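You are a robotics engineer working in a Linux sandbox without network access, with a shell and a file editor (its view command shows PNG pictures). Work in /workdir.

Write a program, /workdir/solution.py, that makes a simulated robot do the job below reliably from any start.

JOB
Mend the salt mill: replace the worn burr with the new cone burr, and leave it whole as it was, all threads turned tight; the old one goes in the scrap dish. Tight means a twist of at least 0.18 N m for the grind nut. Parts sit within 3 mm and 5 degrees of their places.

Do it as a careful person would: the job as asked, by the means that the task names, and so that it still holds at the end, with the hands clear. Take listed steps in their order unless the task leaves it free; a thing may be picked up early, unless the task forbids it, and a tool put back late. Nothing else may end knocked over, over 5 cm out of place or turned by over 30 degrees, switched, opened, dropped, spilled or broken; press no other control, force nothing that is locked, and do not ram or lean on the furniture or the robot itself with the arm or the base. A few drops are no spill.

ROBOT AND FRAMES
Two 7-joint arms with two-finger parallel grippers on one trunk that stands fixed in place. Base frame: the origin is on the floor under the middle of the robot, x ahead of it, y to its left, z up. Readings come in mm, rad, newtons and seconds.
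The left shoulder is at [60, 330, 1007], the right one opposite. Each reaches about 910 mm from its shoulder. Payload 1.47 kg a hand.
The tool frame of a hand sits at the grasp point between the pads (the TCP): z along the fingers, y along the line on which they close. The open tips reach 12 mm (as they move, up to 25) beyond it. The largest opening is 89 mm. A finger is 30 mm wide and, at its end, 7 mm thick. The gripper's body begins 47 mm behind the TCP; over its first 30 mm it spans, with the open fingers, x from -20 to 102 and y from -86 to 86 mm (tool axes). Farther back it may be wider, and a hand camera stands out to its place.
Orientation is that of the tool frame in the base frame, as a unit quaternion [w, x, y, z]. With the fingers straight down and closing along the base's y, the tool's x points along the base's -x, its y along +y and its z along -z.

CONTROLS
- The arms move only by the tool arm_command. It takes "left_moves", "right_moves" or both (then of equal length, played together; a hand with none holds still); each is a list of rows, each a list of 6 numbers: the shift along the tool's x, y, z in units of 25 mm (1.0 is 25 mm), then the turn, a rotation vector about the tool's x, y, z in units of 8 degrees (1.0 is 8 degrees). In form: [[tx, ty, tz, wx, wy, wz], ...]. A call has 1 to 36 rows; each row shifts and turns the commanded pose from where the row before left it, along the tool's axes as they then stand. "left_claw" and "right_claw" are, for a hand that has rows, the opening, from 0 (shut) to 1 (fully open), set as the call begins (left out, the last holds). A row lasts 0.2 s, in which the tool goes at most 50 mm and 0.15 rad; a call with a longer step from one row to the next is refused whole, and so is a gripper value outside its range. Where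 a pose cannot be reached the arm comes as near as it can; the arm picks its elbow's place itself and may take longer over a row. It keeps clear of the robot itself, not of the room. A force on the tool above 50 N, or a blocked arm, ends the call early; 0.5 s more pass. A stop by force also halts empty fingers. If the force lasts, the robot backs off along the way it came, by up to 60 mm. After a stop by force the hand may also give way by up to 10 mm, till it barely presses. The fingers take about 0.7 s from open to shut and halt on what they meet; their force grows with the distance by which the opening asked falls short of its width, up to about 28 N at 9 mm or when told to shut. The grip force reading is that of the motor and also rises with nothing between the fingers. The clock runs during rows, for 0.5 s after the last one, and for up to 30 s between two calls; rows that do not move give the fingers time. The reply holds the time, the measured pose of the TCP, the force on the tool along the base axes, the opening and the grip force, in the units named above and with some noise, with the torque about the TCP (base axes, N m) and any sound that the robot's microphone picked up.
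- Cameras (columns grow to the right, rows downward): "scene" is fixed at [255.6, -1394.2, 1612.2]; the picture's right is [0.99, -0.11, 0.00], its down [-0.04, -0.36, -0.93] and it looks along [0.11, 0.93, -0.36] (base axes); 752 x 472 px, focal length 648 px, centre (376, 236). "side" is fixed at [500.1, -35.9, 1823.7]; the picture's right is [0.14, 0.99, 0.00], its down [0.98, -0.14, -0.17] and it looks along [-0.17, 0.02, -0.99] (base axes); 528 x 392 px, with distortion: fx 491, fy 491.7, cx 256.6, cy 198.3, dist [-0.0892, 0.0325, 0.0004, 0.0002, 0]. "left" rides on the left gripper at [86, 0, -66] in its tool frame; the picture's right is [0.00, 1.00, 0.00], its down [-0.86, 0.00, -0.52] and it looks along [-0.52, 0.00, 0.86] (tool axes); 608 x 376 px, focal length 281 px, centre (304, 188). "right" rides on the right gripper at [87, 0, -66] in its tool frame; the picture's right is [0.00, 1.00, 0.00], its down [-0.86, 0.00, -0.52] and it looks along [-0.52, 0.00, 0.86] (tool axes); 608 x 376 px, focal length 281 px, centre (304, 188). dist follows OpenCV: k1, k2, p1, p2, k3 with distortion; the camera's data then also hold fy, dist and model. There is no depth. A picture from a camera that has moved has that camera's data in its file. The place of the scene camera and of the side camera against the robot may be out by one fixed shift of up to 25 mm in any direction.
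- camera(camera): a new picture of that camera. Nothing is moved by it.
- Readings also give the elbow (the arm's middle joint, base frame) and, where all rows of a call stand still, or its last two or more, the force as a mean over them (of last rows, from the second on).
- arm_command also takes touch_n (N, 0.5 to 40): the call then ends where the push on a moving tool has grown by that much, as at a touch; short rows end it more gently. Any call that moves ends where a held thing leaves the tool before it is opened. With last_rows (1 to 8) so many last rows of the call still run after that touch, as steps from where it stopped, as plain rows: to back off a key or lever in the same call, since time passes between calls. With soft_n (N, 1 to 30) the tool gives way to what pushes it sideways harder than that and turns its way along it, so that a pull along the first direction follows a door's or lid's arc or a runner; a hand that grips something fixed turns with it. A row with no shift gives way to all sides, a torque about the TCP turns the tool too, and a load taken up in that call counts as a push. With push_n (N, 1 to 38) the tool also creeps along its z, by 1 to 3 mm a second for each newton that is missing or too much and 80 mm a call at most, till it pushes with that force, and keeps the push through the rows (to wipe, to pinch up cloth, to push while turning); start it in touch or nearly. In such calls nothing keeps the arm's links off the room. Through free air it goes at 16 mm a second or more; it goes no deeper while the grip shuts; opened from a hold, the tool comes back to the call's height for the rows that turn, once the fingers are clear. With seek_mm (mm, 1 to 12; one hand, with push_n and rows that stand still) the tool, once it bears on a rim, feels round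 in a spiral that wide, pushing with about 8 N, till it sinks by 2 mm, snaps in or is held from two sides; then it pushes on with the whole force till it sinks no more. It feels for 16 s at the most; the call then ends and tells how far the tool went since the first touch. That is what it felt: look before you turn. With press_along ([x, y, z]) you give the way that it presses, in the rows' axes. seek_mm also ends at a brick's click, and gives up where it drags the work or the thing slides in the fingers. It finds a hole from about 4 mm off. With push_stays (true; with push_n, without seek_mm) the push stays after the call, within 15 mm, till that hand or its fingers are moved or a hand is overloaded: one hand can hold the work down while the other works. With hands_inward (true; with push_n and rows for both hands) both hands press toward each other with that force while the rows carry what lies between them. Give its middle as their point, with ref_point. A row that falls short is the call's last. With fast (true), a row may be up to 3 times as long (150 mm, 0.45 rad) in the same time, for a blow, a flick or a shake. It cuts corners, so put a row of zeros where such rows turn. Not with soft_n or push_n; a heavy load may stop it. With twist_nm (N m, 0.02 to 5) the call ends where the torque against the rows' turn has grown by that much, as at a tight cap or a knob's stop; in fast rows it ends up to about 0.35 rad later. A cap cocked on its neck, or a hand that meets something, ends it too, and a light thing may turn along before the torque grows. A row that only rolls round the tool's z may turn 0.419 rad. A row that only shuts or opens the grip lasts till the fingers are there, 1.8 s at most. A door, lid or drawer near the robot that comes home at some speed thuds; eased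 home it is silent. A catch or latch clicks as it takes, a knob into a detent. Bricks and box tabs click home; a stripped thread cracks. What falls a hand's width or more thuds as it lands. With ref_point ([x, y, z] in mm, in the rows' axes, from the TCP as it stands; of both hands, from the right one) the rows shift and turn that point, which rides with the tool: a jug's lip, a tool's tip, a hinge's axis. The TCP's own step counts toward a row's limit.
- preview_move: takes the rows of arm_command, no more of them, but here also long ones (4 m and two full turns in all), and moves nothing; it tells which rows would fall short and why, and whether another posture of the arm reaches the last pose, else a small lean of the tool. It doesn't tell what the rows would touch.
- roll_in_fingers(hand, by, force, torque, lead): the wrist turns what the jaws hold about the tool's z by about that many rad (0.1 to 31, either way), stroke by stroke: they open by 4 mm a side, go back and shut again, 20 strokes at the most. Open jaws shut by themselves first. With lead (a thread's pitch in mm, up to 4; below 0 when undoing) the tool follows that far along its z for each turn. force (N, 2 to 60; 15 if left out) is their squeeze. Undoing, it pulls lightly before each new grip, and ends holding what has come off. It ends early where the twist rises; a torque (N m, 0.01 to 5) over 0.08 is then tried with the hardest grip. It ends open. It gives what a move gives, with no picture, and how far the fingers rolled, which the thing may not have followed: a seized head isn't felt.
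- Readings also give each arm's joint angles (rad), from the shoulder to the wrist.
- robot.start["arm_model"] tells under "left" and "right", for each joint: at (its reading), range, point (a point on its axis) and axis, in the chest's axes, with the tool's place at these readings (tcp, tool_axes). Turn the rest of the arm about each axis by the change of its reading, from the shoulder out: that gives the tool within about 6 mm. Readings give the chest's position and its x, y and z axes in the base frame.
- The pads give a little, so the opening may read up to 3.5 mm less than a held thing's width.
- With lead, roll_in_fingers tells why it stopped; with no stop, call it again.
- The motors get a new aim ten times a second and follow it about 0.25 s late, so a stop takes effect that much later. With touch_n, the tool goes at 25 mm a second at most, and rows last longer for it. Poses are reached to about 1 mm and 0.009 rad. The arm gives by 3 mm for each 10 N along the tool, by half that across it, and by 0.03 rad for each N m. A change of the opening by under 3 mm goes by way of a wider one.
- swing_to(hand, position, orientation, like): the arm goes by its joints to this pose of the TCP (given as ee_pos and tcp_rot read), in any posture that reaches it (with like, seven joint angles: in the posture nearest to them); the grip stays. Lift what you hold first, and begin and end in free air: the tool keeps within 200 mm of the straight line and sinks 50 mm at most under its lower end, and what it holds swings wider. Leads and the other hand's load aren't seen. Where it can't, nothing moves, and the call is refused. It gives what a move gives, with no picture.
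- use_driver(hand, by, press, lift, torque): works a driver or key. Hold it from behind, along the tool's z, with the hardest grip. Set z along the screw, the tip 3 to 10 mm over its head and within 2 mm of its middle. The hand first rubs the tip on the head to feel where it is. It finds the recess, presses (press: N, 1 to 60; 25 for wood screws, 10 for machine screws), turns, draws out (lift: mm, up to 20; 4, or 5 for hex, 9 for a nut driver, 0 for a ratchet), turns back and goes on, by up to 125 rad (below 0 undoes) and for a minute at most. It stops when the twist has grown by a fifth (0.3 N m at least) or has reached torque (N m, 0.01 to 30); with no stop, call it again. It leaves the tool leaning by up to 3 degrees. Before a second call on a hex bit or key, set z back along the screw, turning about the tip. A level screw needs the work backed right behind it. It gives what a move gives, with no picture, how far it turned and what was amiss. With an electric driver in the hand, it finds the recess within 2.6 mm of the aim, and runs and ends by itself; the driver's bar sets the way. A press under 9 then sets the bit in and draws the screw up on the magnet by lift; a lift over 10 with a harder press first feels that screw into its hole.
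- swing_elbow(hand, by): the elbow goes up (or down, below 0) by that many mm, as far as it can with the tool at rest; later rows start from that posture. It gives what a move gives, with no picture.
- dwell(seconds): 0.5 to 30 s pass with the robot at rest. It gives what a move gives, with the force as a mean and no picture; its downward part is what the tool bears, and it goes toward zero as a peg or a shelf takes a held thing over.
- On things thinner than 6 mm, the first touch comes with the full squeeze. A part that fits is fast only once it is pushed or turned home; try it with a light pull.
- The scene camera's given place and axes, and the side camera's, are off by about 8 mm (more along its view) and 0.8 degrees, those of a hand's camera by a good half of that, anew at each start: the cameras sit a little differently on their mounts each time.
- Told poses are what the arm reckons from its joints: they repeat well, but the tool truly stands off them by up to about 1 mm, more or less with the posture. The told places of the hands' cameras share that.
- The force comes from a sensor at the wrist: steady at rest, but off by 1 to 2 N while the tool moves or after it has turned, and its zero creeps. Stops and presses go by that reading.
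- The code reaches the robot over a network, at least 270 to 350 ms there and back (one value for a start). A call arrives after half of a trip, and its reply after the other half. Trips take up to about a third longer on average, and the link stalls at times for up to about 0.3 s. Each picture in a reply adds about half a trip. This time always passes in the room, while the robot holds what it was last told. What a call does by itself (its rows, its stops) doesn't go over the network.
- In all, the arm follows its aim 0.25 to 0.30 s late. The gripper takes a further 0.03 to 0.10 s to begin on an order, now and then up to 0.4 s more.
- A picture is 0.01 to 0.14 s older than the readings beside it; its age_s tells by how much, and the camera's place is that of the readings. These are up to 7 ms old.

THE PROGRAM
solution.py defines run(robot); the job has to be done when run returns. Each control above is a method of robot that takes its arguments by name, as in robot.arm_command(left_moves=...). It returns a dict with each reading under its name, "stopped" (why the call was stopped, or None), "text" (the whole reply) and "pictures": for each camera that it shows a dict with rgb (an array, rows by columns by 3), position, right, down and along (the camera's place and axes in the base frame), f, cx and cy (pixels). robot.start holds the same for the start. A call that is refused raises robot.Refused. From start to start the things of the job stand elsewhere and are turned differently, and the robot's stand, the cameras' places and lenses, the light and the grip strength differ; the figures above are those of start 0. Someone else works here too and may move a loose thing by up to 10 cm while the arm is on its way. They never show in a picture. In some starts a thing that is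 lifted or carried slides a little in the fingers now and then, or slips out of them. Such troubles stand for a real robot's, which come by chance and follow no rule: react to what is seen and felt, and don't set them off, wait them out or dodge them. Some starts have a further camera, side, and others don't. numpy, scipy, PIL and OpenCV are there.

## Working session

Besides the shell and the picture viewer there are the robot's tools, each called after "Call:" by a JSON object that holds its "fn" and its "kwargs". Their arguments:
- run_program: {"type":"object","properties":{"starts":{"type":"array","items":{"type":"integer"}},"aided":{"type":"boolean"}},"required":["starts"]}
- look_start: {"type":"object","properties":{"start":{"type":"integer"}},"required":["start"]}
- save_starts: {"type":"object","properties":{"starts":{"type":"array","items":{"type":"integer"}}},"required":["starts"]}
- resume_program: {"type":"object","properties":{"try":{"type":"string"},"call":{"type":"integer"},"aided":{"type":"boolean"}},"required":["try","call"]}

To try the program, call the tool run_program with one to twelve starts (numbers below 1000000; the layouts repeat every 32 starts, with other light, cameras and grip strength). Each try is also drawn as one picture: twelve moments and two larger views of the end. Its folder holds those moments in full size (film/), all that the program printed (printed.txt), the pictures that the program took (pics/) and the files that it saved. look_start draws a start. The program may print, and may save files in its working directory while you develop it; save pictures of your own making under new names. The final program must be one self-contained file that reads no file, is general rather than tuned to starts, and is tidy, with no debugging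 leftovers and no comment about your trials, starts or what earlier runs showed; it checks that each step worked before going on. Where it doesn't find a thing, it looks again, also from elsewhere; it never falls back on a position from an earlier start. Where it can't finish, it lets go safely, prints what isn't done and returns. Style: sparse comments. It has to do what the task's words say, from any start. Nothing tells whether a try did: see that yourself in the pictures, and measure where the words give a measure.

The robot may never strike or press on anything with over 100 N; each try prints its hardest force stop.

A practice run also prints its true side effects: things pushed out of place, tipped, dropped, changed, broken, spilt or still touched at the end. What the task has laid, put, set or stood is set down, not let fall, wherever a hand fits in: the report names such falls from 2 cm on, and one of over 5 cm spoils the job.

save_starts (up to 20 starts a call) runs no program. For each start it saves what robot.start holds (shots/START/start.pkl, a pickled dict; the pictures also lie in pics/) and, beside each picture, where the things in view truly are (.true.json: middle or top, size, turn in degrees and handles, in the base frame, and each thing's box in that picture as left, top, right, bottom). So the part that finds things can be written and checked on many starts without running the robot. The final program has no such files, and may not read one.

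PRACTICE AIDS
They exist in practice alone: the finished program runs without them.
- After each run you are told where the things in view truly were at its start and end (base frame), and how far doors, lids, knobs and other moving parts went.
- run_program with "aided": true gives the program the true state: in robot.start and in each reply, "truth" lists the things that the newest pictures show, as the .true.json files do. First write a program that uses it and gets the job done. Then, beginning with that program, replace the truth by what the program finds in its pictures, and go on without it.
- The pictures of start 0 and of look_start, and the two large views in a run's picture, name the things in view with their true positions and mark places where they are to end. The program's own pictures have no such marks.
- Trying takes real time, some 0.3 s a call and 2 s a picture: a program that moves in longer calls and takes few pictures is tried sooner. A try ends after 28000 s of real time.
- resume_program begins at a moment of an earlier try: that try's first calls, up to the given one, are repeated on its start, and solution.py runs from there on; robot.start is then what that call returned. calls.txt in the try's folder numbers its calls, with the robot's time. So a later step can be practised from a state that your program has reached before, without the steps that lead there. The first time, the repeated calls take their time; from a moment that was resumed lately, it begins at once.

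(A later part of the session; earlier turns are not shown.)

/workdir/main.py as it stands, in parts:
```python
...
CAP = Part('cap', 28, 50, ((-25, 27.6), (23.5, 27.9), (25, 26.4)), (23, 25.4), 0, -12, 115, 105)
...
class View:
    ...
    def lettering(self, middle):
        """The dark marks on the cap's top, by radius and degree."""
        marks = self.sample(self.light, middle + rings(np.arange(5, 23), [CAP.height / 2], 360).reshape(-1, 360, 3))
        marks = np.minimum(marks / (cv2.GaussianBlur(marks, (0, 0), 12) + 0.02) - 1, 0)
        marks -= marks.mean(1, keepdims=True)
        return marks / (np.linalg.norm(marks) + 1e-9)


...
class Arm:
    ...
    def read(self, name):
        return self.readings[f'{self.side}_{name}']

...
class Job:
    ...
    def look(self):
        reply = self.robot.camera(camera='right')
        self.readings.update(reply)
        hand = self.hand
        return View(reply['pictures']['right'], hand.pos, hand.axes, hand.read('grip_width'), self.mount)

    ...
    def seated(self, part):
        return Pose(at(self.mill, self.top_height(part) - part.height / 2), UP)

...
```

```bash
cd /workdir && sed -n 900,1360p main.py
```

```text
            near = obstacles[apart(obstacles, (x, y)) < 280]
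            needed = max(rise(points @ hand.leaned(at((x, y), height), tool_axes(*angles)).T + at((x, y)), near)
                         for height in (LOW, CRUISE))
            lowest = self.carrying_pose((x, y), LOW, *angles)[2] - COUNTER
            via.append((at((x, y), np.clip(needed, lowest, self.cruise)), *angles))
        hand.go(pos, yaw, pitch, via=via)
        if not hand.arrived:
            self.travel(pos, yaw, pitch)

    def park_holder(self):
        self.holder.go(at((330, 380), 260), 0, 0, OPEN)

    def holder_path(self, things):
        """The room that the holding hand has on its best way to the mill, that way's yaw, and its end."""
        points, ways = hand_points(OPEN), []
        for yaw in HOLD_YAW + np.arange(-36, 25, 12):
            place = at(self.mill, HOLD_HEIGHT) - 8 * heading(yaw)
            path = [points @ tool_axes(yaw, HOLD_PITCH).T + place - back * heading(yaw) for back in (0, 40, 80)]
            ways.append((clearance(np.vstack(path), things), yaw, place))
        return max(ways, key=lambda way: min(way[0], 10) - 0.05 * abs(way[1] - HOLD_YAW))

    def hold_mill(self):
        holder = self.holder
        for part, thing in zip(list(self.loose), self.things()[2:]):
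            if self.holder_path(thing[None])[0] < 2:
                self.pick(part)
                self.park(part)
        self.travel(at(self.mill, 250) - 40 * heading(self.hand.bearing(self.mill)), WORK_YAW, width=OPEN)
        self.hand.square_elbow()
        for _ in range(4):
            self.centre_on_mill()
            self.hand.go(yaw=WORK_YAW)
            _, yaw, place = self.holder_path(self.things()[2:])
            back = -heading(yaw)
            holder.go(at((place[0] - 110, max(place[1] + 120, 150)), 200), yaw, HOLD_PITCH, OPEN)
            self.holding = True
            holder.go(place + 130 * back + 50 * UP)
            holder.go(place + 75 * back)
            if self.mill_in_place():
                holder.go(place, step=15)
                holder.settle()
                if self.mill_in_place():
                    holder.grip(0)
                    if abs(holder.read('grip_width') - 55) < 4.5:
                        self.centre_on_mill()
                        return
            self.release_mill()
        raise Stuck('the mill could not be taken hold of')

    def release_mill(self):
        if self.holding:
            holder, back = self.holder, -heading(self.holder.yaw)
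            holder.grip(OPEN)
            holder.go(holder.goal + 75 * back, step=20)
            holder.go(holder.goal + 40 * back + 100 * UP)
            self.park_holder()
            self.holding = False

    def take(self, part, pose):
        """Shuts the fingers on a part; tells whether they have it."""
        self.hand.grip(0)
        if self.hand.grips(part):
            self.hand.load = part
            self.note_held(pose)
        return self.hand.load is part

    def note_held(self, pose):
        self.in_hand = Pose(self.hand.axes.T @ (pose.middle - self.hand.pos), self.hand.axes.T @ pose.axis)

    def held(self):
        return Pose(self.hand.pos + self.hand.axes @ self.in_hand.middle, self.hand.axes @ self.in_hand.axis)

    def underside(self):
        pose = self.held()
        return pose.middle[2] - depth(self.hand.load, pose.axis) - COUNTER

    def carrying_pose(self, xy, height, yaw, pitch=0.0):
        """The TCP that brings the underside of the carried part to a height over a place."""
        axes = tool_axes(yaw, pitch)
        return at(xy, height + depth(self.hand.load, axes @ self.in_hand.axis)) - axes @ self.in_hand.middle

    def let_go(self, part):
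        hand = self.hand
        hand.load = None
        hand.grip(2 * part.radius + 18)
        hand.go(hand.goal + (32 + part.height / 2) * UP, step=15)

    def check_grip(self):
        """Follows the carried part where it has slid in the fingers."""
        part, view, pose = self.hand.load, self.look(), self.held()
        edges = face(part) if upright(pose) else outline(part, pose.axis, view.eye - pose.middle)
        spot, score = view.fit(edges, pose.middle, 2)
        if score < LIKELY or apart(spot, pose.middle) > 1.2:
            fits = [view.fit(edges, pose.middle - drop * UP, 7) for drop in np.arange(-12, FINGERTIP - part.sink, 0.5)]
            spot, score = max(fits, key=lambda fit: fit[1] - 0.03 * apart(fit[0], pose.middle))
            if score > LIKELY:
                self.note_held(Pose(spot, pose.axis))
        return view

    def pick(self, part, erect=False):
        """Grips a loose part, with a fresh look at each stage of the approach; gives the turn that is to follow."""
        hand, width, pose = self.hand, 2 * part.radius + 22, None
        for attempt in range(8):
            if pose is None:
                self.travel(at(self.loose[part].middle, CRUISE), hand.yaw, width=width)
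                pose = self.find(part, closely=attempt > 0 or not upright(self.loose[part]))
            yaw, pitch, turn = self.best_grasp(part, pose, erect)
            looking = min(pitch, 0) if turn else pitch
            above = grasp(part, pose, yaw, looking) + (2 * depth(part, pose.axis) + 5) * UP
            above[2] = min(above[2], COUNTER + 2 * depth(part, pose.axis) + 33)
            if apart(hand.goal, above) < 3 and abs(hand.yaw - yaw) < 1:
                hand.go(above, yaw, looking, width)
            else:
                self.travel(above, yaw, looking, width)
            view = self.look()
            seen = self.sight(part, view, pose, 10)
            if seen and self.shows_other_end(part, view, seen):
                pose = self.loose[part] = Pose(pose.middle, -pose.axis)
                continue
            if seen and apart(seen.middle, pose.middle) < 6 and self.close_on(part, seen, yaw, pitch, turn):
                del self.loose[part]
                return turn
            hand.go(hand.goal + 45 * UP, width=width, step=15, wait=3)
            self.pause(2)
            pose = None
        raise Stuck(f'the {part.name} could not be picked up')

    def close_on(self, part, pose, yaw, pitch, turn):
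        """Comes down over a part and takes it, unless something is in the way or it has gone."""
        hand, tcp = self.hand, grasp(part, pose, yaw, pitch, turn)
        if pitch != hand.pitch:
            hand.go([*tcp[:2], hand.goal[2]], yaw, pitch)
        if hand.go(tcp, step=5, touch_n=4)['stopped'] and hand.pos[2] > tcp[2] + 2:
            return False
        hand.settle()
        again = self.sight(part, self.look(), pose, 7, TRACE) if upright(pose) else pose
        if not again or apart(again.middle, pose.middle) > 2.5 or not self.take(part, pose):
            return False
        gripped = self.sight(part, self.look(), pose, 4) if upright(pose) else None
        self.in_hand.middle[1] = hand.axes[:, 1] @ (gripped.middle - hand.pos) if gripped else 0
        return True

    def set_down(self, xy, floor, leeway=10):
        """Lowers the carried part and lets go of it, if it touches within the leeway of where the floor should be."""
        hand, part = self.hand, self.hand.load
        for height, step, force in ((14, 5, 4), (-12, 3, 2)):
            pos = self.carrying_pose(xy, floor + height, hand.yaw, hand.pitch)
            if hand.go(pos, step=step, touch_n=force)['stopped']:
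                if self.underside() > floor + leeway:
                    self.check_grip()
                if self.underside() <= floor + leeway:
                    self.loose[part] = on_counter(part, xy, self.held().axis)
                    self.let_go(part)
                    return True
                break
        hand.go(hand.goal + 30 * UP, step=10)
        return False

    def park(self, part):
        """Puts the carried part down. An early touch at a second place means that it hangs lower than was thought."""
        hand = self.hand
        for leeway in (10, 32, 32, 32):
            xy, yaw = self.free_spot(part)
            self.carry(self.carrying_pose(xy, LOW, yaw, hand.pitch), yaw, hand.pitch)
            if self.set_down(xy, 0, leeway):
                return
            self.room = np.minimum(self.room, apart(self.spots, xy) - 20)
        raise Stuck(f'the {part.name} could not be set down')

    def turn_over(self, part, turn):
        """Turns the gripped part just over the counter, about the line on which the fingers close."""
        hand, xy = self.hand, self.held().middle
        hand.go(hand.goal + 20 * UP, step=10)
        hand.go(self.carrying_pose(xy, 20, hand.yaw, hand.pitch + turn), pitch=hand.pitch + turn)
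        if not self.set_down(xy, 0, 32):
            self.park(part)

    def fetch(self, part):
        """Ends with the part upright in an upright hand, after turning it or moving it to a better place if need be."""
        self.release_mill()
        self.centre_on_mill()
        for _ in range(10):
            turn = self.pick(part, erect=True)
            if turn:
                self.turn_over(part, turn)
            elif self.hand.pitch or not upright(self.held()):
                self.park(part)
            else:
                return
        raise Stuck(f'the {part.name} could not be stood upright')

    def recover(self):
        """Finds out where a part that slipped out has come to lie."""
        hand, part = self.hand, self.hand.load
        hand.load, fell_at = None, hand.pos
        self.travel(at(fell_at, CRUISE), hand.yaw, width=OPEN)
        self.pause(2)
        self.release_mill()
        self.stack = [other for other in self.stack if other is not part] + [part]
        if apart(fell_at, self.mill) < 15 and (self.mill_in_place() if part is CAP else self.height_on_mill(part)):
            return
        self.stack.remove(part)
        self.loose[part] = on_counter(part, fell_at)
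        if part is not WORN:
            self.find(part, closely=True)

    # The steps of the job

    def seated(self, part):
        return Pose(at(self.mill, self.top_height(part) - part.height / 2), UP)

    def grip_on_mill(self, part):
        self.travel(at(self.mill, CRUISE), WORK_YAW, width=2 * part.radius + 18)
        self.hand.go(grasp(part, self.seated(part), WORK_YAW, 0), step=15)
        self.hand.settle()
        if not self.take(part, self.seated(part)):
            raise Stuck(f'the {part.name} could not be gripped on the mill')

    def lift_off(self, part):
        """Raises a part on the mill until it is all but clear of the shaft."""
        self.hand.go(self.hand.goal + max(SHAFT_TOP - 4 - self.underside(), 0) * UP, step=3, loaded=True)
        self.stack.remove(part)

    def remove_cap(self):
        if CAP in self.stack:
            self.hold_mill()
            self.lettering = self.look().lettering(self.seated(CAP).middle)
            self.grip_on_mill(CAP)
            self.lift_off(CAP)
            self.park(CAP)

    def stroke(self, top, sense, **options):
        """Takes a new grip on the nut and turns it, following the thread; sense 1 undoes it."""
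        hand = self.hand
        hand.go(at(self.mill, top + NUT.sink), WORK_YAW - sense * STROKE / 2, width=40, wait=2)
        hand.grip(0)
        if not hand.grips(NUT):
            raise Stuck('the grind nut could not be gripped on the mill')
        lead = sense * THREAD_PITCH * STROKE / 360
        return hand.go(hand.goal + lead * UP, WORK_YAW + sense * STROKE / 2, loaded=True, **options)

    def remove_nut(self):
        if NUT not in self.stack:
            return
        if self.holding:
            self.centre_on_mill()
        else:
            self.hold_mill()
        self.travel(at(self.mill, NUT_HOME + NUT.sink + 12), WORK_YAW - STROKE / 2, width=40)
        for _ in range(26):
            self.stroke(NUT_HOME + THREAD_PITCH * min(self.undone, THREAD_TURNS), 1)
            self.undone += STROKE / 360
            if self.undone > THREAD_TURNS and self.hand.comes_loose(4.0):
                self.hand.load, self.in_hand = NUT, Pose((NUT.sink + NUT.height / 2) * UP, -UP)
                self.lift_off(NUT)
                self.park(NUT)
                return
        raise Stuck('the grind nut did not come off')

    def locate_dish(self):
        views = []
        for view in self.look_round(self.dish):
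            views.append(view)
            found = find_dish(views, self.dish, 200)
            if found is not None:
                self.dish = found
                return
        raise Stuck('the scrap dish was lost from sight')

    def dish_below(self):
        view = self.look()
        return (view.fit(dish_rim(self.dish[2]), at(self.dish), 10)[1] > LIKELY
                and share([view], black, at(self.dish, DISH_FLOOR) + rings([30, 38])) > 0.4)

    def worn_burr_in_dish(self):
        spots = grid(at(self.dish, 20), 42, 2.0)[..., None, :] + rings([4, 8], count=6)
        return share([self.look()], rusty, spots).max() > 0.8

    def scrap_worn_burr(self):
        if WORN in self.stack:
            if self.holding:
                self.centre_on_mill()
            else:
                self.hold_mill()
            self.grip_on_mill(WORN)
            self.lift_off(WORN)
            self.release_mill()
        else:
            self.locate_dish()
            if self.worn_burr_in_dish():
                del self.loose[WORN]
                return
            self.pick(WORN)
        for _ in range(4):
            _, yaw, pitch = self.settings(self.dish, DISH_HEIGHT, LEANS)[0]
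            self.carry(self.carrying_pose(self.dish, DISH_HEIGHT + 25, yaw, pitch), yaw, pitch)
            if self.dish_below() and self.set_down(self.dish, DISH_FLOOR):
                break
            self.pause(2)
            self.locate_dish()
        else:
            raise Stuck('the worn burr could not be set down in the scrap dish')
        del self.loose[WORN]
        if not self.worn_burr_in_dish():
            raise Stuck('the worn burr is not seen in the scrap dish')

    def lower_onto_mill(self, part):
        """Sets the carried part on the mill, trying a little to each side while it rests on the rim."""
        hand = self.hand
        self.carry(at(self.mill, self.cruise), WORK_YAW)
        view = self.check_grip()
        yaw = self.yaw_along(self.mill, heading(self.cap_yaw), 20) if part is CAP else WORK_YAW
        for ahead, aside in ((0, 0), (1, 0), (-1, 0), (0, 1), (0, -1), (2, 0), (-2, 0), (1.5, 1.5), (-1.5, -1.5),
                             (1.5, -1.5), (-1.5, 1.5), (3, 0), (-3, 0), (4.5, 0), (-4.5, 0)):
            spot = self.sight_mill(view, 5)
            if spot is None or apart(spot, self.mill) > 3:
                self.centre_on_mill()
            xy = at(self.mill) + ahead * heading(yaw) + aside * heading(yaw + 90)
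            hand.go(self.carrying_pose(xy, max(self.underside(), part.rim + 3), yaw), yaw)
            if not hand.go(self.carrying_pose(xy, part.rim + 3, yaw), step=5, touch_n=3)['stopped']:
                hand.settle()
                hand.go(self.carrying_pose(xy, part.rest - 4, yaw), step=2.5, touch_n=2)
            hand.push(5)
            if self.underside() > part.rest + 1.5:
                self.check_grip()
            if self.underside() < part.rim - 3:
                self.mill = self.held().middle[:2]
                self.stack.append(part)
                return
            hand.go(hand.pos + 8 * UP, step=4)
            view = self.check_grip()
        raise Stuck(f'the {part.name} would not go onto the mill')

    def bring_to_mill(self, part):
        """Ends with the part gripped on the mill."""
        if part in self.stack:
            self.centre_on_mill()
            self.grip_on_mill(part)
        else:
            self.fetch(part)
            self.lower_onto_mill(part)

    def height_after_release(self, part):
        """Lets go of a part on the mill and gives how high it then lies; None if it has fallen off."""
        self.let_go(part)
        height = self.height_on_mill(part)
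        if height is None:
            self.stack.remove(part)
            self.loose[part] = on_counter(part, self.mill)
        return height

    def place_on_mill(self, part):
        """Brings a part onto the shaft, and sees that it lies as low as it should."""
        hand = self.hand
        for _ in range(3):
            self.bring_to_mill(part)
            for _ in range(4):
                if self.underside() > part.rest + 1.5:
                    hand.push(6, 8)
            hand.go(loaded=True)
            height = self.height_after_release(part)
            if height is not None and abs(height - part.rest - part.height) < 4.5:
                return
        raise Stuck(f'the {part.name} does not sit properly on the mill')

    def twist_home(self):
        """Turns the seated nut on in small steps until the fingers slip; gives the greatest twist felt."""
        hand, greatest = self.hand, 0.0

        def twist():
            return (hand.read('ft_torque')[2] - self.holder.read('ft_torque')[2]) / 2

        hand.go(at(self.mill, NUT_HOME + NUT.sink), WORK_YAW + 50, width=40, wait=2, rest=2)
        zero = twist()
        hand.grip(0)
        for _ in range(25):
            hand.go(yaw=hand.yaw - 4, loaded=True)
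            felt = twist() - zero
            greatest = max(greatest, felt)
            if greatest > 0.38 or greatest > 0.26 and felt < greatest - 0.05:
                break
        return greatest

    def tighten_nut(self):
        self.hold_mill()
        top = NUT.rest + NUT.height
        self.travel(at(self.mill, top + NUT.sink + 12), WORK_YAW + STROKE / 2, width=40)
        for _ in range(30):
            stopped = self.stroke(top, -1, twist_nm=0.15)['stopped']
            top = max(top - THREAD_PITCH * STROKE / 360, NUT_HOME)
            if stopped and top < NUT_HOME + 1 and self.twist_home() > 0.26:
                break
        else:
            raise Stuck('the grind nut did not come tight')
        self.let_go(NUT)
        height = self.height_on_mill(NUT)
        if height is None or height > NUT_HOME + 4.5:
            raise Stuck('the grind nut is not screwed right down')
        self.undone = 0.0

    def replace_cap(self):
        hand = self.hand
        for force in (18, 22, 26, 30):
            self.bring_to_mill(CAP)
            heard = hand.push(force, 8).get('heard')
            hand.go(loaded=True)
            fast = 'snap' in str(heard) or not hand.comes_loose(2.5)
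            if not fast:
                hand.push(5)
            height = self.height_after_release(CAP)
            if fast and height is not None and height < self.top_height(CAP) + 1.8:
                return
        raise Stuck('the cap did not snap on')

    def do(self, step):
        for _ in range(5):
            try:
                return step()
            except Dropped:
                self.recover()
        raise Stuck('parts keep slipping out of the fingers')

    def withdraw(self):
        """Puts down whatever is carried and takes both hands away."""
        hand = self.hand
        try:
            if hand.load and hand.load not in self.stack:
                self.park(hand.load)
        except Dropped:
            pass
        except Stuck:
            hand.load = None
            hand.go(at(hand.goal, FINGERTIP), step=5, touch_n=2)
        hand.load = None
        hand.grip(min(hand.read('grip_width') + 16, OPEN))
        self.travel(at((400, -350), 280), -100)
        self.release_mill()


def run(robot):
    job = Job(robot)
    steps = [('find the mill, the dish and the new burr', job.survey),
             ('take the cap off', job.remove_cap),
             ('unscrew the grind nut', job.remove_nut),
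             ('put the worn burr in the scrap dish', job.scrap_worn_burr),
             ('fit the new burr', lambda: job.place_on_mill(NEW)),
             ('set the grind nut on', lambda: job.place_on_mill(NUT)),
             ('tighten the grind nut', job.tighten_nut),
             ('put the cap back', job.replace_cap)]
    try:
        while steps:
            job.do(steps[0][1])
            steps.pop(0)
        print('The mill is mended.')
    except (Stuck, robot.Refused) as trouble:
        print(f'Stopped: {trouble}. Not done: ' + '; '.join(name for name, _ in steps) + '.')
    try:
        job.withdraw()
    except (Stuck, robot.Refused) as trouble:
        print(f'The hands could not be taken clear: {trouble}.')
```

```bash
cd /workdir && sed -n 1,40p runs/051_start101/dev.txt | cut -c1-200; echo ...; sed -n 116,140p runs/051_start101/dev.txt | cut -c1-200
```

```text
[0] STEP survey call 0
[46] calib True [ 1.9  2.4 -1.4] [-0.4 -0.5  0.1] [-0.3  0.4]
[46] survey dish [0.  3.5] burr [ 0.6 -0.3] clutter 145
[46] STEP remove_cap call 27
[65]   elbow [0.162, 0.339, -0.019, 1.098, -0.003, 1.709, 0.284]
[71]   mill [-0.  -0.1] tilt 0
[92]   mill [0.1 0.6] tilt 0
[92] held 55.7 -8 [1.8, 0.2, -0.9]
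[99] heard pop
[102] DROP off cap 140
[102] SLID mill cap [-0.7  0.5 12.8] [ 0.2  0.3 47. ] tilt 0 tcp [644.8, -244.6, 1068.0]
[119] RECOVER ['worn burr', 'grind nut', 'cap'] {'new burr': array([ 635.6, -147.3,  903. ])}
[124]   elbow [0.147, 0.325, -0.002, 1.127, -0.002, 1.684, 0.284]
[129]   mill [-0.   0.3] tilt 0
[152]   mill [-0.  0.] tilt 0
[152] held 55.7 -8 [1.9, -0.1, -0.7]
[175]   let go cap -1.1 [0.3, -0.1, -0.3]
[178] parked cap cap [ 630.  -400.   915.1] [ 0. -0.  1.] err [0. 1.] (0, -22.0)
[178] STEP remove_nut call 94
[185]   mill [-0.2  0.5] tilt 0
[295]   loose False 6.2
[306]   loose True 6.7
[307] DROP off grind nut 141
[307] SLID grind nut [ 0.   0.5 21. ] [-0.   0.4 25.1] tilt 0 tcp [644.6, -244.8, 1059.1]
[329]   mill [-0.3  0.7] tilt 0
[329]   height grind nut 151.5 151.0
[329] RECOVER ['worn burr', 'grind nut'] {'new burr': array([ 635.6, -147.3,  903. ]), 'cap': array([ 630. , -400. ,  915.1])}
[336]   elbow [0.14, 0.326, 0.009, 1.124, -0.005, 1.689, 0.288]
[341]   mill [-0.3  0.7] tilt 0
[367]   mill [-0.4  1.2] tilt 0
[367] held 55.7 -8 [1.8, -0.4, 2.1]
[380]   loose True 7.1
[381] SLID grind nut [ 1.  -0.2 21.5] [ 1.   0.  55.2] tilt 0 tcp [630.2, -500.2, 958.2]
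[388] SLID grind nut [ 1.   0.  55.2] [ 0.9  0.3 61.3] tilt 0 tcp [630.4, -500.0, 958.3]
[388] STOP stopped in row 1 (right hand): the held thing left the tool; the commanded pose is now the measured one
[422]     recognise 146 1.05 grind nut [ 630.6 -500.   897. ] [0. 0. 1.] err [-0.4  1. ] (0, -127.0)
[422]   examine [ 630.4 -500. ] grind nut [ 630.6 -500.   897. ] [0. 0. 1.] err [-0.4  1. ] (0, -127.0)
[422] RECOVER ['worn burr'] {'new burr': array([ 635.6, -147.3,  903. ]), 'cap': array([ 630. , -400. ,  915.1]), 'grind nut': array([ 630.6, -500. ,  897. ])}
[422] STEP scrap_worn_burr call 215
[429]   elbow [0.14, 0.333, 0.009, 1.11, -0.002, 1.698, 0.29]
...
[935] picked grind nut in_hand [-0.5 -0.4 20.6] [ 0.  0. -1.] true [ 0.5  0.6 20.6] (1, 105.0)
[941]   grip grind nut in_hand [-0.5 -0.4 20.6] [ 0.  0. -1.] true [-0.2  0.6 19.8] (1, 108.0)
[949]   push 5 from 136.8 to 136.6 [0.6, 1.0, 4.3] true off [-0.8  1.1]
[950]   let go grind nut 136.7 [0.7, 0.6, 0.0]
[958]   mill [-0.1  0.9] tilt 0
[958]   height grind nut 151.5 151.0
[958] STEP tighten_nut call 522
[966]   elbow [0.164, 0.344, -0.017, 1.094, 0.003, 1.709, 0.29]
[971]   mill [-0.2  0.5] tilt 0
[993]   mill [-0.1  1.1] tilt 0
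[993] held 55.2 -8 [2.0, -0.1, -0.8]
[1103]   stroke stop 145.2 -204 [0.07, 0.04, -0.11]
[1119] twist 0.41 -178 [645.0, -242.0, 1028.0]
[1127]   mill [-0.2  0.2] tilt 0
[1127]   height grind nut 147.0 145.0
[1127] STEP replace_cap call 604
[1143]   mill [-0.2  0.2] tilt 0
[1150]   examine [ 630. -400.] cap [ 629.6 -400.2  915. ] [0. 0. 1.] err [-0.4  0.8] (0, -22.0)
[1150]   angles cap [-187.    0.    0.]
[1156]   OTHER END cap [ 629.6 -399.7  915. ] [0. 0. 1.] err [-0.4  1.3] (0, -22.0)
[1156]   angles cap [-127.  -60.   90.]
[1170] picked cap in_hand [0.3 0.  9.3] [-0.9 -0.   0.5] true [0.5 0.8 9.7] (0, -22.0)
[1171] SLID mill cap [-17.6   0.6  20.4] [-12.    0.3  25.6] tilt 50 tcp [631.9, -397.4, 946.2]
[1177]   let go cap 16.6 [0.3, 0.1, 0.4]
[1177] MOVED mill cap [618.0, -416.0, 927.0] [629.0, -401.0, 918.0] tilt 90
```

```bash
cd /workdir && python - <<'E'
s=open('main.py').read()
old="""            self.lettering = self.look().lettering(self.seated(CAP).middle)
"""
new="""            if self.lettering is None:
                self.lettering = self.look().lettering(self.seated(CAP).middle)
"""
assert s.count(old)==1
open('main.py','w').write(s.replace(old,new))
E
awk 'length>120' main.py | wc -l; python -m pyflakes main.py 2>&1 | head; python -c "import ast;ast.parse(open('main.py').read())"; cp main.py main_v9.py; cp main.py solution.py
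```

```text
0
python3.13: No module named pyflakes
```

Call:
{"fn": "run_program", "kwargs": {"starts": [114,115,116,117,118,119,120,121,122,123,124,125]}}

```text
start 114: the program ran to its end; ended at 659 s after 354 calls; force stops 0; side effects: none; picture: runs/052_start114/film.png
truly, at the start (base frame, mm): salt mill middle [499.0, -78.0, 962.0], turned -121.0 degrees; cone burr middle [616.0, -59.0, 903.0], turned -142.0 degrees; mill cap middle [499.0, -78.0, 1020.0], turned -121.0 degrees; scrap top [503.0, 96.0, 894.0], turned -114.0 degrees; scrap dish middle [503.0, 96.0, 900.0], turned -114.0 degrees
truly, at the end (base frame, mm): salt mill middle [498.0, -78.0, 962.0], turned -122.0 degrees; cone burr middle [499.0, -78.0, 1008.0], turned 137.0 degrees; mill cap middle [498.0, -78.0, 1020.0], turned -121.0 degrees; worn burr middle [502.0, 95.0, 907.0], turned -119.0 degrees; scrap top [503.0, 96.0, 894.0], turned -114.0 degrees; kitchen scale tare button middle [704.0, -245.0, 909.0], slid to -0.0 (shut 0.0, open 2.0); scrap dish middle [503.0, 96.0, 900.0], turned -114.0 degrees; cereal bowl middle [740.0, -380.0, 921.0], turned -90.0 degrees
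truly, parts that move: kettle switch turns from 0 (shut) to 14 (open) degrees: 0 at the start, 0 to 0 on the way, 0 at the end; kitchen scale tare button slides from 0 (shut) to 2 (open) mm: -0 at the start, -0 to -0 on the way, -0 at the end; cutlery drawer slides from 0 (shut) to 420 (open) mm: 0 at the start, 0 to 0 on the way, 0 at the end; cloth drawer slides from 0 (shut) to 420 (open) mm: 0 at the start, 0 to 0 on the way, 0 at the end; store cupboard door turns from 0 (shut) to 100 (open) degrees: 0 at the start, 0 to 0 on the way, 0 at the end
The mill is mended.

start 115: the program ran to its end; ended at 875 s after 453 calls; force stops 0; side effects: none; picture: runs/052_start115/film.png
truly, at the start (base frame, mm): salt mill middle [576.0, -21.0, 962.0], turned -98.0 degrees; cone burr middle [693.0, 72.0, 903.0], turned 6.0 degrees; mill cap middle [576.0, -21.0, 1020.0], turned -98.0 degrees; scrap top [580.0, 148.0, 894.0], turned -177.0 degrees; scrap dish middle [580.0, 148.0, 900.0], turned -177.0 degrees
truly, at the end (base frame, mm): salt mill middle [576.0, -21.0, 962.0], turned -99.0 degrees; cone burr middle [576.0, -21.0, 1008.0], turned 91.0 degrees; mill cap middle [576.0, -21.0, 1020.0], turned -99.0 degrees; worn burr middle [581.0, 148.0, 907.0], turned -87.0 degrees; scrap top [581.0, 148.0, 894.0], turned -177.0 degrees; scrap dish middle [581.0, 148.0, 900.0], turned -177.0 degrees
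truly, parts that move: kitchen scale tare button slides from 0 (shut) to 2 (open) mm: -0 at the start, -0 to -0 on the way, -0 at the end; kettle switch turns from 0 (shut) to 14 (open) degrees: 0 at the start, 0 to 0 on the way, 0 at the end; kettle lid turns from 0 (shut) to 82 (open) degrees: -0 at the start, -0 to -0 on the way, -0 at the end; cutlery drawer slides from 0 (shut) to 420 (open) mm: 0 at the start, 0 to 0 on the way, 0 at the end; cloth drawer slides from 0 (shut) to 420 (open) mm: 0 at the start, 0 to 0 on the way, 0 at the end; store cupboard door turns from 0 (shut) to 100 (open) degrees: 0 at the start, 0 to 0 on the way, 0 at the end
The mill is mended.

start 116: the program ran to its end; ended at 606 s after 325 calls; force stops 0; side effects: none; picture: runs/052_start116/film.png
truly, at the start (base frame, mm): salt mill middle [457.0, -52.0, 962.0], turned -120.0 degrees; cone burr middle [476.0, 47.0, 903.0], turned 63.0 degrees; mill cap middle [457.0, -52.0, 1020.0], turned -120.0 degrees; scrap top [463.0, 140.0, 894.0], turned -84.0 degrees; scrap dish middle [463.0, 140.0, 900.0], turned -84.0 degrees; teaspoon middle [620.0, 50.0, 897.0], turned -90.0 degrees; kitchen scale tare button middle [654.0, -245.0, 909.0], slid to -0.0 (shut 0.0, open 2.0)
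truly, at the end (base frame, mm): salt mill middle [456.0, -56.0, 962.0], turned -120.0 degrees; cone burr middle [457.0, -56.0, 1008.0], turned -36.0 degrees; mill cap middle [456.0, -56.0, 1020.0], turned -119.0 degrees; worn burr middle [461.0, 140.0, 907.0], turned -122.0 degrees; scrap top [463.0, 140.0, 894.0], turned -84.0 degrees; scrap dish middle [463.0, 140.0, 900.0], turned -84.0 degrees; kitchen scale tare button middle [654.0, -245.0, 909.0], slid to -0.0 (shut 0.0, open 2.0); cereal bowl middle [690.0, -380.0, 921.0], turned -90.0 degrees
truly, parts that move: kitchen scale tare button slides from 0 (shut) to 2 (open) mm: -0 at the start, -0 to -0 on the way, -0 at the end; kettle switch turns from 0 (shut) to 14 (open) degrees: 0 at the start, 0 to 0 on the way, 0 at the end; store cupboard door turns from 0 (shut) to 100 (open) degrees: 0 at the start, 0 to 0 on the way, 0 at the end; cloth drawer slides from 0 (shut) to 420 (open) mm: 0 at the start, 0 to 0 on the way, 0 at the end
The mill is mended.

start 117: the program ran to its end; ended at 618 s after 325 calls; force stops 0; side effects: none; picture: runs/052_start117/film.png
truly, at the start (base frame, mm): salt mill middle [494.0, -196.0, 962.0], turned -64.0 degrees; cone burr middle [601.0, -184.0, 903.0], turned 58.0 degrees; mill cap middle [494.0, -196.0, 1020.0], turned -64.0 degrees; scrap top [556.0, -36.0, 894.0], turned 10.0 degrees; scrap dish middle [556.0, -36.0, 900.0], turned 10.0 degrees
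truly, at the end (base frame, mm): salt mill middle [492.0, -192.0, 962.0], turned -64.0 degrees; cone burr middle [492.0, -192.0, 1008.0], turned -95.0 degrees; mill cap middle [492.0, -192.0, 1020.0], turned -64.0 degrees; worn burr middle [553.0, -31.0, 907.0], turned -64.0 degrees; scrap top [556.0, -36.0, 894.0], turned 10.0 degrees; kitchen scale tare button middle [704.0, -345.0, 909.0], slid to -0.0 (shut 0.0, open 2.0); cereal bowl middle [740.0, -480.0, 921.0], turned -90.0 degrees; scrap dish middle [556.0, -36.0, 900.0], turned 10.0 degrees
truly, parts that move: kettle switch turns from 0 (shut) to 14 (open) degrees: 0 at the start, 0 to 0 on the way, 0 at the end; kettle lid turns from 0 (shut) to 82 (open) degrees: -0 at the start, -0 to -0 on the way, -0 at the end; kitchen scale tare button slides from 0 (shut) to 2 (open) mm: -0 at the start, -0 to -0 on the way, -0 at the end; cutlery drawer slides from 0 (shut) to 420 (open) mm: 0 at the start, 0 to 0 on the way, 0 at the end; cloth drawer slides from 0 (shut) to 420 (open) mm: 0 at the start, 0 to 0 on the way, 0 at the end; store cupboard door turns from 0 (shut) to 100 (open) degrees: 0 at the start, 0 to 0 on the way, 0 at the end
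The mill is mended.

start 118: the program ran to its end; ended at 628 s after 327 calls; force stops 0; side effects: none; picture: runs/052_start118/film.png
truly, at the start (base frame, mm): salt mill middle [559.0, -58.0, 962.0], turned -66.0 degrees; cone burr middle [714.0, -146.0, 903.0], turned -30.0 degrees; mill cap middle [559.0, -58.0, 1020.0], turned -66.0 degrees; scrap top [677.0, -8.0, 894.0], turned -81.0 degrees; scrap dish middle [677.0, -8.0, 900.0], turned -81.0 degrees
truly, at the end (base frame, mm): salt mill middle [559.0, -57.0, 962.0], turned -66.0 degrees; cone burr middle [559.0, -57.0, 1008.0], turned 176.0 degrees; mill cap middle [559.0, -57.0, 1020.0], turned -65.0 degrees; worn burr middle [678.0, -9.0, 907.0], turned -68.0 degrees; scrap top [677.0, -8.0, 894.0], turned -81.0 degrees
truly, parts that move: kitchen scale tare button slides from 0 (shut) to 2 (open) mm: -0 at the start, -0 to -0 on the way, -0 at the end; kettle switch turns from 0 (shut) to 14 (open) degrees: 0 at the start, 0 to 0 on the way, 0 at the end; kettle lid turns from 0 (shut) to 82 (open) degrees: -0 at the start, -0 to -0 on the way, -0 at the end; cutlery drawer slides from 0 (shut) to 420 (open) mm: 0 at the start, 0 to 0 on the way, 0 at the end; cloth drawer slides from 0 (shut) to 420 (open) mm: 0 at the start, 0 to 0 on the way, 0 at the end; store cupboard door turns from 0 (shut) to 100 (open) degrees: 0 at the start, 0 to 0 on the way, 0 at the end
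The mill is mended.

start 119: the program ran to its end; ended at 657 s after 334 calls; force stops 0; side effects: none; picture: runs/052_start119/film.png
truly, at the start (base frame, mm): salt mill middle [522.0, -34.0, 962.0], turned -146.0 degrees; cone burr middle [630.0, -144.0, 903.0], turned -163.0 degrees; mill cap middle [522.0, -34.0, 1020.0], turned -146.0 degrees; scrap top [549.0, 98.0, 894.0], turned -71.0 degrees; scrap dish middle [549.0, 98.0, 900.0], turned -71.0 degrees
truly, at the end (base frame, mm): salt mill middle [521.0, -34.0, 962.0], turned -147.0 degrees; cone burr middle [521.0, -35.0, 1008.0], turned 140.0 degrees; mill cap middle [521.0, -34.0, 1020.0], turned -145.0 degrees; worn burr middle [549.0, 100.0, 907.0], turned -146.0 degrees; scrap top [549.0, 98.0, 894.0], turned -71.0 degrees; scrap dish middle [549.0, 98.0, 900.0], turned -71.0 degrees
truly, parts that move: kettle switch turns from 0 (shut) to 14 (open) degrees: 0 at the start, 0 to 0 on the way, 0 at the end; kitchen scale tare button slides from 0 (shut) to 2 (open) mm: -0 at the start, -0 to -0 on the way, -0 at the end; store cupboard door turns from 0 (shut) to 100 (open) degrees: 0 at the start, 0 to 0 on the way, 0 at the end; cutlery drawer slides from 0 (shut) to 420 (open) mm: 0 at the start, 0 to 0 on the way, 0 at the end; cloth drawer slides from 0 (shut) to 420 (open) mm: 0 at the start, 0 to 0 on the way, 0 at the end
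The mill is mended.

start 120: the program ran to its end; ended at 807 s after 400 calls; force stops 0; side effects: none; picture: runs/052_start120/film.png
truly, at the start (base frame, mm): salt mill middle [614.0, -238.0, 962.0], turned -166.0 degrees; cone burr middle [516.0, -172.0, 903.0], turned -97.0 degrees; mill cap middle [614.0, -238.0, 1020.0], turned -166.0 degrees; scrap top [506.0, -12.0, 894.0], turned 133.0 degrees; scrap dish middle [506.0, -12.0, 900.0], turned 133.0 degrees
truly, at the end (base frame, mm): salt mill middle [614.0, -237.0, 962.0], turned -165.0 degrees; cone burr middle [511.0, -138.0, 904.0], turned -123.0 degrees; grind nut middle [551.0, -501.0, 897.0], turned 149.0 degrees; mill cap middle [555.0, -401.0, 915.0], turned -153.0 degrees; worn burr middle [508.0, -6.0, 907.0], turned -159.0 degrees; scrap top [506.0, -12.0, 894.0], turned 133.0 degrees; kitchen scale tare button middle [704.0, -345.0, 909.0], slid to -0.0 (shut 0.0, open 2.0); cereal bowl middle [740.0, -480.0, 921.0], turned -90.0 degrees; scrap dish middle [506.0, -12.0, 900.0], turned 133.0 degrees
truly, parts that move: kettle switch turns from 0 (shut) to 14 (open) degrees: 0 at the start, 0 to 0 on the way, 0 at the end; kettle lid turns from 0 (shut) to 82 (open) degrees: -0 at the start, -0 to -0 on the way, -0 at the end; kitchen scale tare button slides from 0 (shut) to 2 (open) mm: -0 at the start, -0 to -0 on the way, -0 at the end; cutlery drawer slides from 0 (shut) to 420 (open) mm: 0 at the start, 0 to 0 on the way, 0 at the end; store cupboard door turns from 0 (shut) to 100 (open) degrees: 0 at the start, 0 to 0 on the way, 0 at the end
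Stopped: the new burr could not be picked up. Not done: fit the new burr; set the grind nut on; tighten the grind nut; put the cap back.

start 121: the program ran to its end; ended at 721 s after 371 calls; force stops 0; side effects: none; picture: runs/052_start121/film.png
truly, at the start (base frame, mm): salt mill middle [521.0, -122.0, 962.0], turned -41.0 degrees; cone burr middle [514.0, 19.0, 903.0], turned -148.0 degrees; mill cap middle [521.0, -122.0, 1020.0], turned -41.0 degrees; scrap top [532.0, 121.0, 894.0], turned 89.0 degrees; scrap dish middle [532.0, 121.0, 900.0], turned 89.0 degrees
truly, at the end (base frame, mm): salt mill middle [522.0, -120.0, 962.0], turned -42.0 degrees; cone burr middle [522.0, -120.0, 1008.0], turned 147.0 degrees; mill cap middle [522.0, -120.0, 1020.0], turned -42.0 degrees; worn burr middle [529.0, 123.0, 907.0], turned -46.0 degrees; scrap top [532.0, 121.0, 894.0], turned 89.0 degrees; scrap dish middle [532.0, 121.0, 900.0], turned 89.0 degrees; cereal bowl middle [740.0, -330.0, 921.0], turned -90.0 degrees; kitchen scale tare button middle [704.0, -195.0, 909.0], slid to -0.0 (shut 0.0, open 2.0)
truly, parts that move: kettle switch turns from 0 (shut) to 14 (open) degrees: 0 at the start, 0 to 0 on the way, 0 at the end; kettle lid turns from 0 (shut) to 82 (open) degrees: -0 at the start, -0 to -0 on the way, -0 at the end; kitchen scale tare button slides from 0 (shut) to 2 (open) mm: -0 at the start, -0 to -0 on the way, -0 at the end; cutlery drawer slides from 0 (shut) to 420 (open) mm: 0 at the start, 0 to 0 on the way, 0 at the end; cloth drawer slides from 0 (shut) to 420 (open) mm: 0 at the start, 0 to 0 on the way, 0 at the end; store cupboard door turns from 0 (shut) to 100 (open) degrees: 0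 at the start, 0 to 0 on the way, 0 at the end
The mill is mended.

start 122: the program ran to its end; ended at 631 s after 327 calls; force stops 0; side effects: none; picture: runs/052_start122/film.png
truly, at the start (base frame, mm): salt mill middle [543.0, -205.0, 962.0], turned -40.0 degrees; cone burr middle [421.0, -144.0, 903.0], turned 79.0 degrees; mill cap middle [543.0, -205.0, 1020.0], turned -40.0 degrees; scrap top [471.0, 29.0, 894.0], turned -115.0 degrees; scrap dish middle [471.0, 29.0, 900.0], turned -115.0 degrees; teaspoon middle [620.0, -50.0, 897.0], turned -90.0 degrees
truly, at the end (base frame, mm): salt mill middle [541.0, -207.0, 962.0], turned -41.0 degrees; cone burr middle [541.0, -206.0, 1008.0], turned 64.0 degrees; mill cap middle [541.0, -207.0, 1020.0], turned -40.0 degrees; scrap top [471.0, 29.0, 894.0], turned -115.0 degrees; kitchen scale tare button middle [654.0, -345.0, 909.0], slid to -0.0 (shut 0.0, open 2.0); cereal bowl middle [690.0, -480.0, 921.0], turned -90.0 degrees; kitchen scale middle [740.0, -290.0, 899.0], turned -90.0 degrees; teaspoon middle [620.0, -50.0, 897.0], turned -90.0 degrees
truly, parts that move: kettle lid turns from 0 (shut) to 82 (open) degrees: -0 at the start, -0 to -0 on the way, -0 at the end; kettle switch turns from 0 (shut) to 14 (open) degrees: 0 at the start, 0 to 0 on the way, 0 at the end; kitchen scale tare button slides from 0 (shut) to 2 (open) mm: -0 at the start, -0 to -0 on the way, -0 at the end; cutlery drawer slides from 0 (shut) to 420 (open) mm: 0 at the start, 0 to 0 on the way, 0 at the end; cloth drawer slides from 0 (shut) to 420 (open) mm: 0 at the start, 0 to 0 on the way, 0 at the end; store cupboard door turns from 0 (shut) to 100 (open) degrees: 0 at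 the start, 0 to 0 on the way, 0 at the end
The mill is mended.

start 123: the program ran to its end; ended at 629 s after 329 calls; force stops 0; side effects: none; picture: runs/052_start123/film.png
truly, at the start (base frame, mm): salt mill middle [594.0, -202.0, 962.0], turned -108.0 degrees; cone burr middle [437.0, -59.0, 903.0], turned 70.0 degrees; mill cap middle [594.0, -202.0, 1020.0], turned -108.0 degrees; scrap top [504.0, 46.0, 894.0], turned 114.0 degrees; scrap dish middle [504.0, 46.0, 900.0], turned 114.0 degrees; kitchen scale tare button middle [704.0, -245.0, 909.0], slid to -0.0 (shut 0.0, open 2.0); teaspoon middle [670.0, 50.0, 897.0], turned -90.0 degrees
truly, at the end (base frame, mm): salt mill middle [595.0, -201.0, 962.0], turned -108.0 degrees; cone burr middle [595.0, -202.0, 1008.0], turned 66.0 degrees; mill cap middle [595.0, -201.0, 1020.0], turned -107.0 degrees; worn burr middle [502.0, 51.0, 907.0], turned -110.0 degrees; scrap top [504.0, 46.0, 894.0], turned 114.0 degrees; kitchen scale tare button middle [704.0, -245.0, 909.0], slid to -0.0 (shut 0.0, open 2.0); cereal bowl middle [740.0, -380.0, 921.0], turned -90.0 degrees
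truly, parts that move: kitchen scale tare button slides from 0 (shut) to 2 (open) mm: -0 at the start, -0 to -0 on the way, -0 at the end; kettle switch turns from 0 (shut) to 14 (open) degrees: 0 at the start, 0 to 0 on the way, 0 at the end; kettle lid turns from 0 (shut) to 82 (open) degrees: -0 at the start, -0 to -0 on the way, -0 at the end; cutlery drawer slides from 0 (shut) to 420 (open) mm: 0 at the start, 0 to 0 on the way, 0 at the end; cloth drawer slides from 0 (shut) to 420 (open) mm: 0 at the start, 0 to 0 on the way, 0 at the end; store cupboard door turns from 0 (shut) to 100 (open) degrees: 0 at the start, 0 to 0 on the way, 0 at the end
The mill is mended.

start 124: the program ran to its end; ended at 616 s after 329 calls; force stops 0; side effects: none; picture: runs/052_start124/film.png
truly, at the start (base frame, mm): salt mill middle [564.0, -56.0, 962.0], turned -72.0 degrees; cone burr middle [645.0, 7.0, 903.0], turned -2.0 degrees; mill cap middle [564.0, -56.0, 1020.0], turned -72.0 degrees; scrap top [541.0, 98.0, 894.0], turned 171.0 degrees; scrap dish middle [541.0, 98.0, 900.0], turned 171.0 degrees; teaspoon middle [670.0, 150.0, 897.0], turned -90.0 degrees
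truly, at the end (base frame, mm): salt mill middle [564.0, -55.0, 962.0], turned -72.0 degrees; cone burr middle [564.0, -55.0, 1008.0], turned -81.0 degrees; mill cap middle [564.0, -55.0, 1020.0], turned -70.0 degrees; worn burr middle [541.0, 97.0, 907.0], turned -83.0 degrees; scrap top [541.0, 98.0, 894.0], turned 171.0 degrees; cereal bowl middle [740.0, -280.0, 921.0], turned -90.0 degrees; scrap dish middle [541.0, 98.0, 900.0], turned 171.0 degrees; kitchen scale tare button middle [704.0, -145.0, 909.0], slid to -0.0 (shut 0.0, open 2.0)
truly, parts that move: kettle switch turns from 0 (shut) to 14 (open) degrees: 0 at the start, 0 to 0 on the way, 0 at the end; kitchen scale tare button slides from 0 (shut) to 2 (open) mm: -0 at the start, -0 to -0 on the way, -0 at the end; cutlery drawer slides from 0 (shut) to 420 (open) mm: 0 at the start, 0 to 0 on the way, 0 at the end; cloth drawer slides from 0 (shut) to 420 (open) mm: 0 at the start, 0 to 0 on the way, 0 at the end; store cupboard door turns from 0 (shut) to 100 (open) degrees: 0 at the start, 0 to 0 on the way, 0 at the end
The mill is mended.

start 125: the program ran to its end; ended at 668 s after 340 calls; force stops 0; side effects: none; picture: runs/052_start125/film.png
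truly, at the start (base frame, mm): salt mill middle [648.0, -151.0, 962.0], turned -73.0 degrees; cone burr middle [688.0, -237.0, 903.0], turned 73.0 degrees; mill cap middle [648.0, -151.0, 1020.0], turned -73.0 degrees; scrap top [648.0, 14.0, 894.0], turned 114.0 degrees; scrap dish middle [648.0, 14.0, 900.0], turned 114.0 degrees
truly, at the end (base frame, mm): salt mill middle [649.0, -151.0, 962.0], turned -72.0 degrees; cone burr middle [649.0, -151.0, 1008.0], turned -83.0 degrees; mill cap middle [649.0, -151.0, 1020.0], turned -72.0 degrees; worn burr middle [650.0, 12.0, 907.0], turned -84.0 degrees; scrap top [648.0, 14.0, 894.0], turned 114.0 degrees
truly, parts that move: kitchen scale tare button slides from 0 (shut) to 2 (open) mm: -0 at the start, -0 to -0 on the way, -0 at the end; kettle switch turns from 0 (shut) to 14 (open) degrees: 0 at the start, 0 to 0 on the way, 0 at the end; kettle lid turns from 0 (shut) to 82 (open) degrees: -0 at the start, -0 to -0 on the way, -0 at the end; cutlery drawer slides from 0 (shut) to 420 (open) mm: 0 at the start, 0 to 0 on the way, 0 at the end; cloth drawer slides from 0 (shut) to 420 (open) mm: 0 at the start, 0 to 0 on the way, 0 at the end; store cupboard door turns from 0 (shut) to 100 (open) degrees: 0 at the start, 0 to 0 on the way, 0 at the end
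The mill is mended.
```

```bash
cd /workdir; cmp main.py solution.py; grep -c dwell runs/052_start*/calls.txt; sed -n 150,400p runs/052_start120/calls.txt | cut -c1-170 | head -150
```

```text
runs/052_start114/calls.txt:1
runs/052_start115/calls.txt:2
runs/052_start116/calls.txt:0
runs/052_start117/calls.txt:0
runs/052_start118/calls.txt:0
runs/052_start119/calls.txt:0
runs/052_start120/calls.txt:10
runs/052_start121/calls.txt:1
runs/052_start122/calls.txt:0
runs/052_start123/calls.txt:0
runs/052_start124/calls.txt:0
runs/052_start125/calls.txt:0
150 322.3 s arm_command
151 323.9 s arm_command
152 326.1 s arm_command
153 329.1 s arm_command
154 329.6 s camera
155 332.2 s arm_command
156 332.7 s camera
157 334.8 s arm_command
158 336.6 s arm_command
159 338.0 s arm_command
160 339.6 s arm_command
161 342.9 s arm_command
162 344.6 s arm_command
163 346.4 s arm_command
164 348.1 s arm_command
165 352.6 s arm_command
166 357.9 s arm_command
167 358.3 s camera
168 360.8 s arm_command
169 363.1 s arm_command
170 364.4 s arm_command
171 365.9 s arm_command
172 366.3 s camera
173 368.4 s arm_command
174 371.1 s arm_command
175 371.5 s camera
176 374.3 s arm_command
177 374.6 s camera
178 376.9 s arm_command
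179 379.2 s arm_command
180 379.6 s camera
181 382.2 s arm_command
182 382.6 s camera
183 386.1 s arm_command
184 388.3 s arm_command
185 388.7 s camera
186 390.9 s arm_command
187 392.2 s arm_command
188 393.5 s arm_command
189 394.9 s arm_command
190 395.3 s camera
191 397.1 s arm_command
192 397.5 s camera
193 400.1 s arm_command
194 401.6 s arm_command
195 402.7 s arm_command
196 405.6 s dwell
197 407.5 s arm_command
198 407.9 s camera
199 410.5 s arm_command
200 410.9 s camera
201 417.8 s arm_command
202 418.1 s camera
203 421.9 s arm_command
204 422.3 s camera
205 427.3 s arm_command
206 428.7 s arm_command
207 430.6 s arm_command
208 430.9 s camera
209 432.9 s arm_command
210 436.5 s arm_command
211 438.4 s arm_command
212 438.8 s camera
213 442.2 s arm_command
214 444.6 s arm_command
215 445.0 s camera
216 447.6 s arm_command
217 447.9 s camera
218 452.5 s arm_command
219 454.1 s arm_command
220 456.0 s arm_command
221 456.4 s camera
222 458.6 s arm_command
223 461.1 s arm_command
224 463.1 s arm_command
225 463.5 s camera
226 466.9 s arm_command
227 468.9 s arm_command
228 469.4 s camera
229 472.0 s arm_command
230 472.4 s camera
231 474.7 s arm_command
232 475.8 s arm_command
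233 476.2 s camera
234 478.9 s arm_command
235 479.3 s camera
236 483.1 s arm_command
237 484.4 s arm_command
238 486.5 s arm_command
239 486.9 s camera
240 489.1 s arm_command
241 491.4 s arm_command
242 493.4 s arm_command
243 493.9 s camera
244 497.0 s arm_command
245 500.3 s arm_command
246 502.4 s arm_command
247 502.9 s camera
248 505.5 s arm_command
249 507.6 s arm_command
250 510.5 s dwell
251 512.6 s arm_command
252 515.3 s arm_command
253 516.9 s arm_command
254 517.3 s camera
255 519.9 s arm_command
256 520.4 s camera
257 524.4 s arm_command
258 525.7 s arm_command
259 527.6 s arm_command
260 528.0 s camera
261 530.2 s arm_command
262 532.5 s arm_command
263 534.5 s arm_command
264 535.0 s camera
265 538.2 s arm_command
266 541.3 s arm_command
267 543.4 s arm_command
268 543.8 s camera
269 546.3 s arm_command
270 548.4 s arm_command
271 551.3 s dwell
272 553.3 s arm_command
273 556.0 s arm_command
274 557.5 s arm_command
275 557.9 s camera
276 560.5 s arm_command
277 560.9 s camera
278 564.8 s arm_command
279 566.1 s arm_command
280 568.1 s arm_command
281 568.5 s camera
282 570.7 s arm_command
283 573.0 s arm_command
284 574.9 s arm_command
285 575.3 s camera
286 578.4 s arm_command
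287 581.5 s arm_command
288 583.7 s arm_command
289 584.2 s camera
290 586.8 s arm_command
291 588.9 s arm_command
292 591.8 s dwell
293 593.8 s arm_command
294 596.6 s arm_command
295 598.2 s arm_command
296 598.6 s camera
297 601.4 s arm_command
298 601.8 s camera
299 605.7 s arm_command
```

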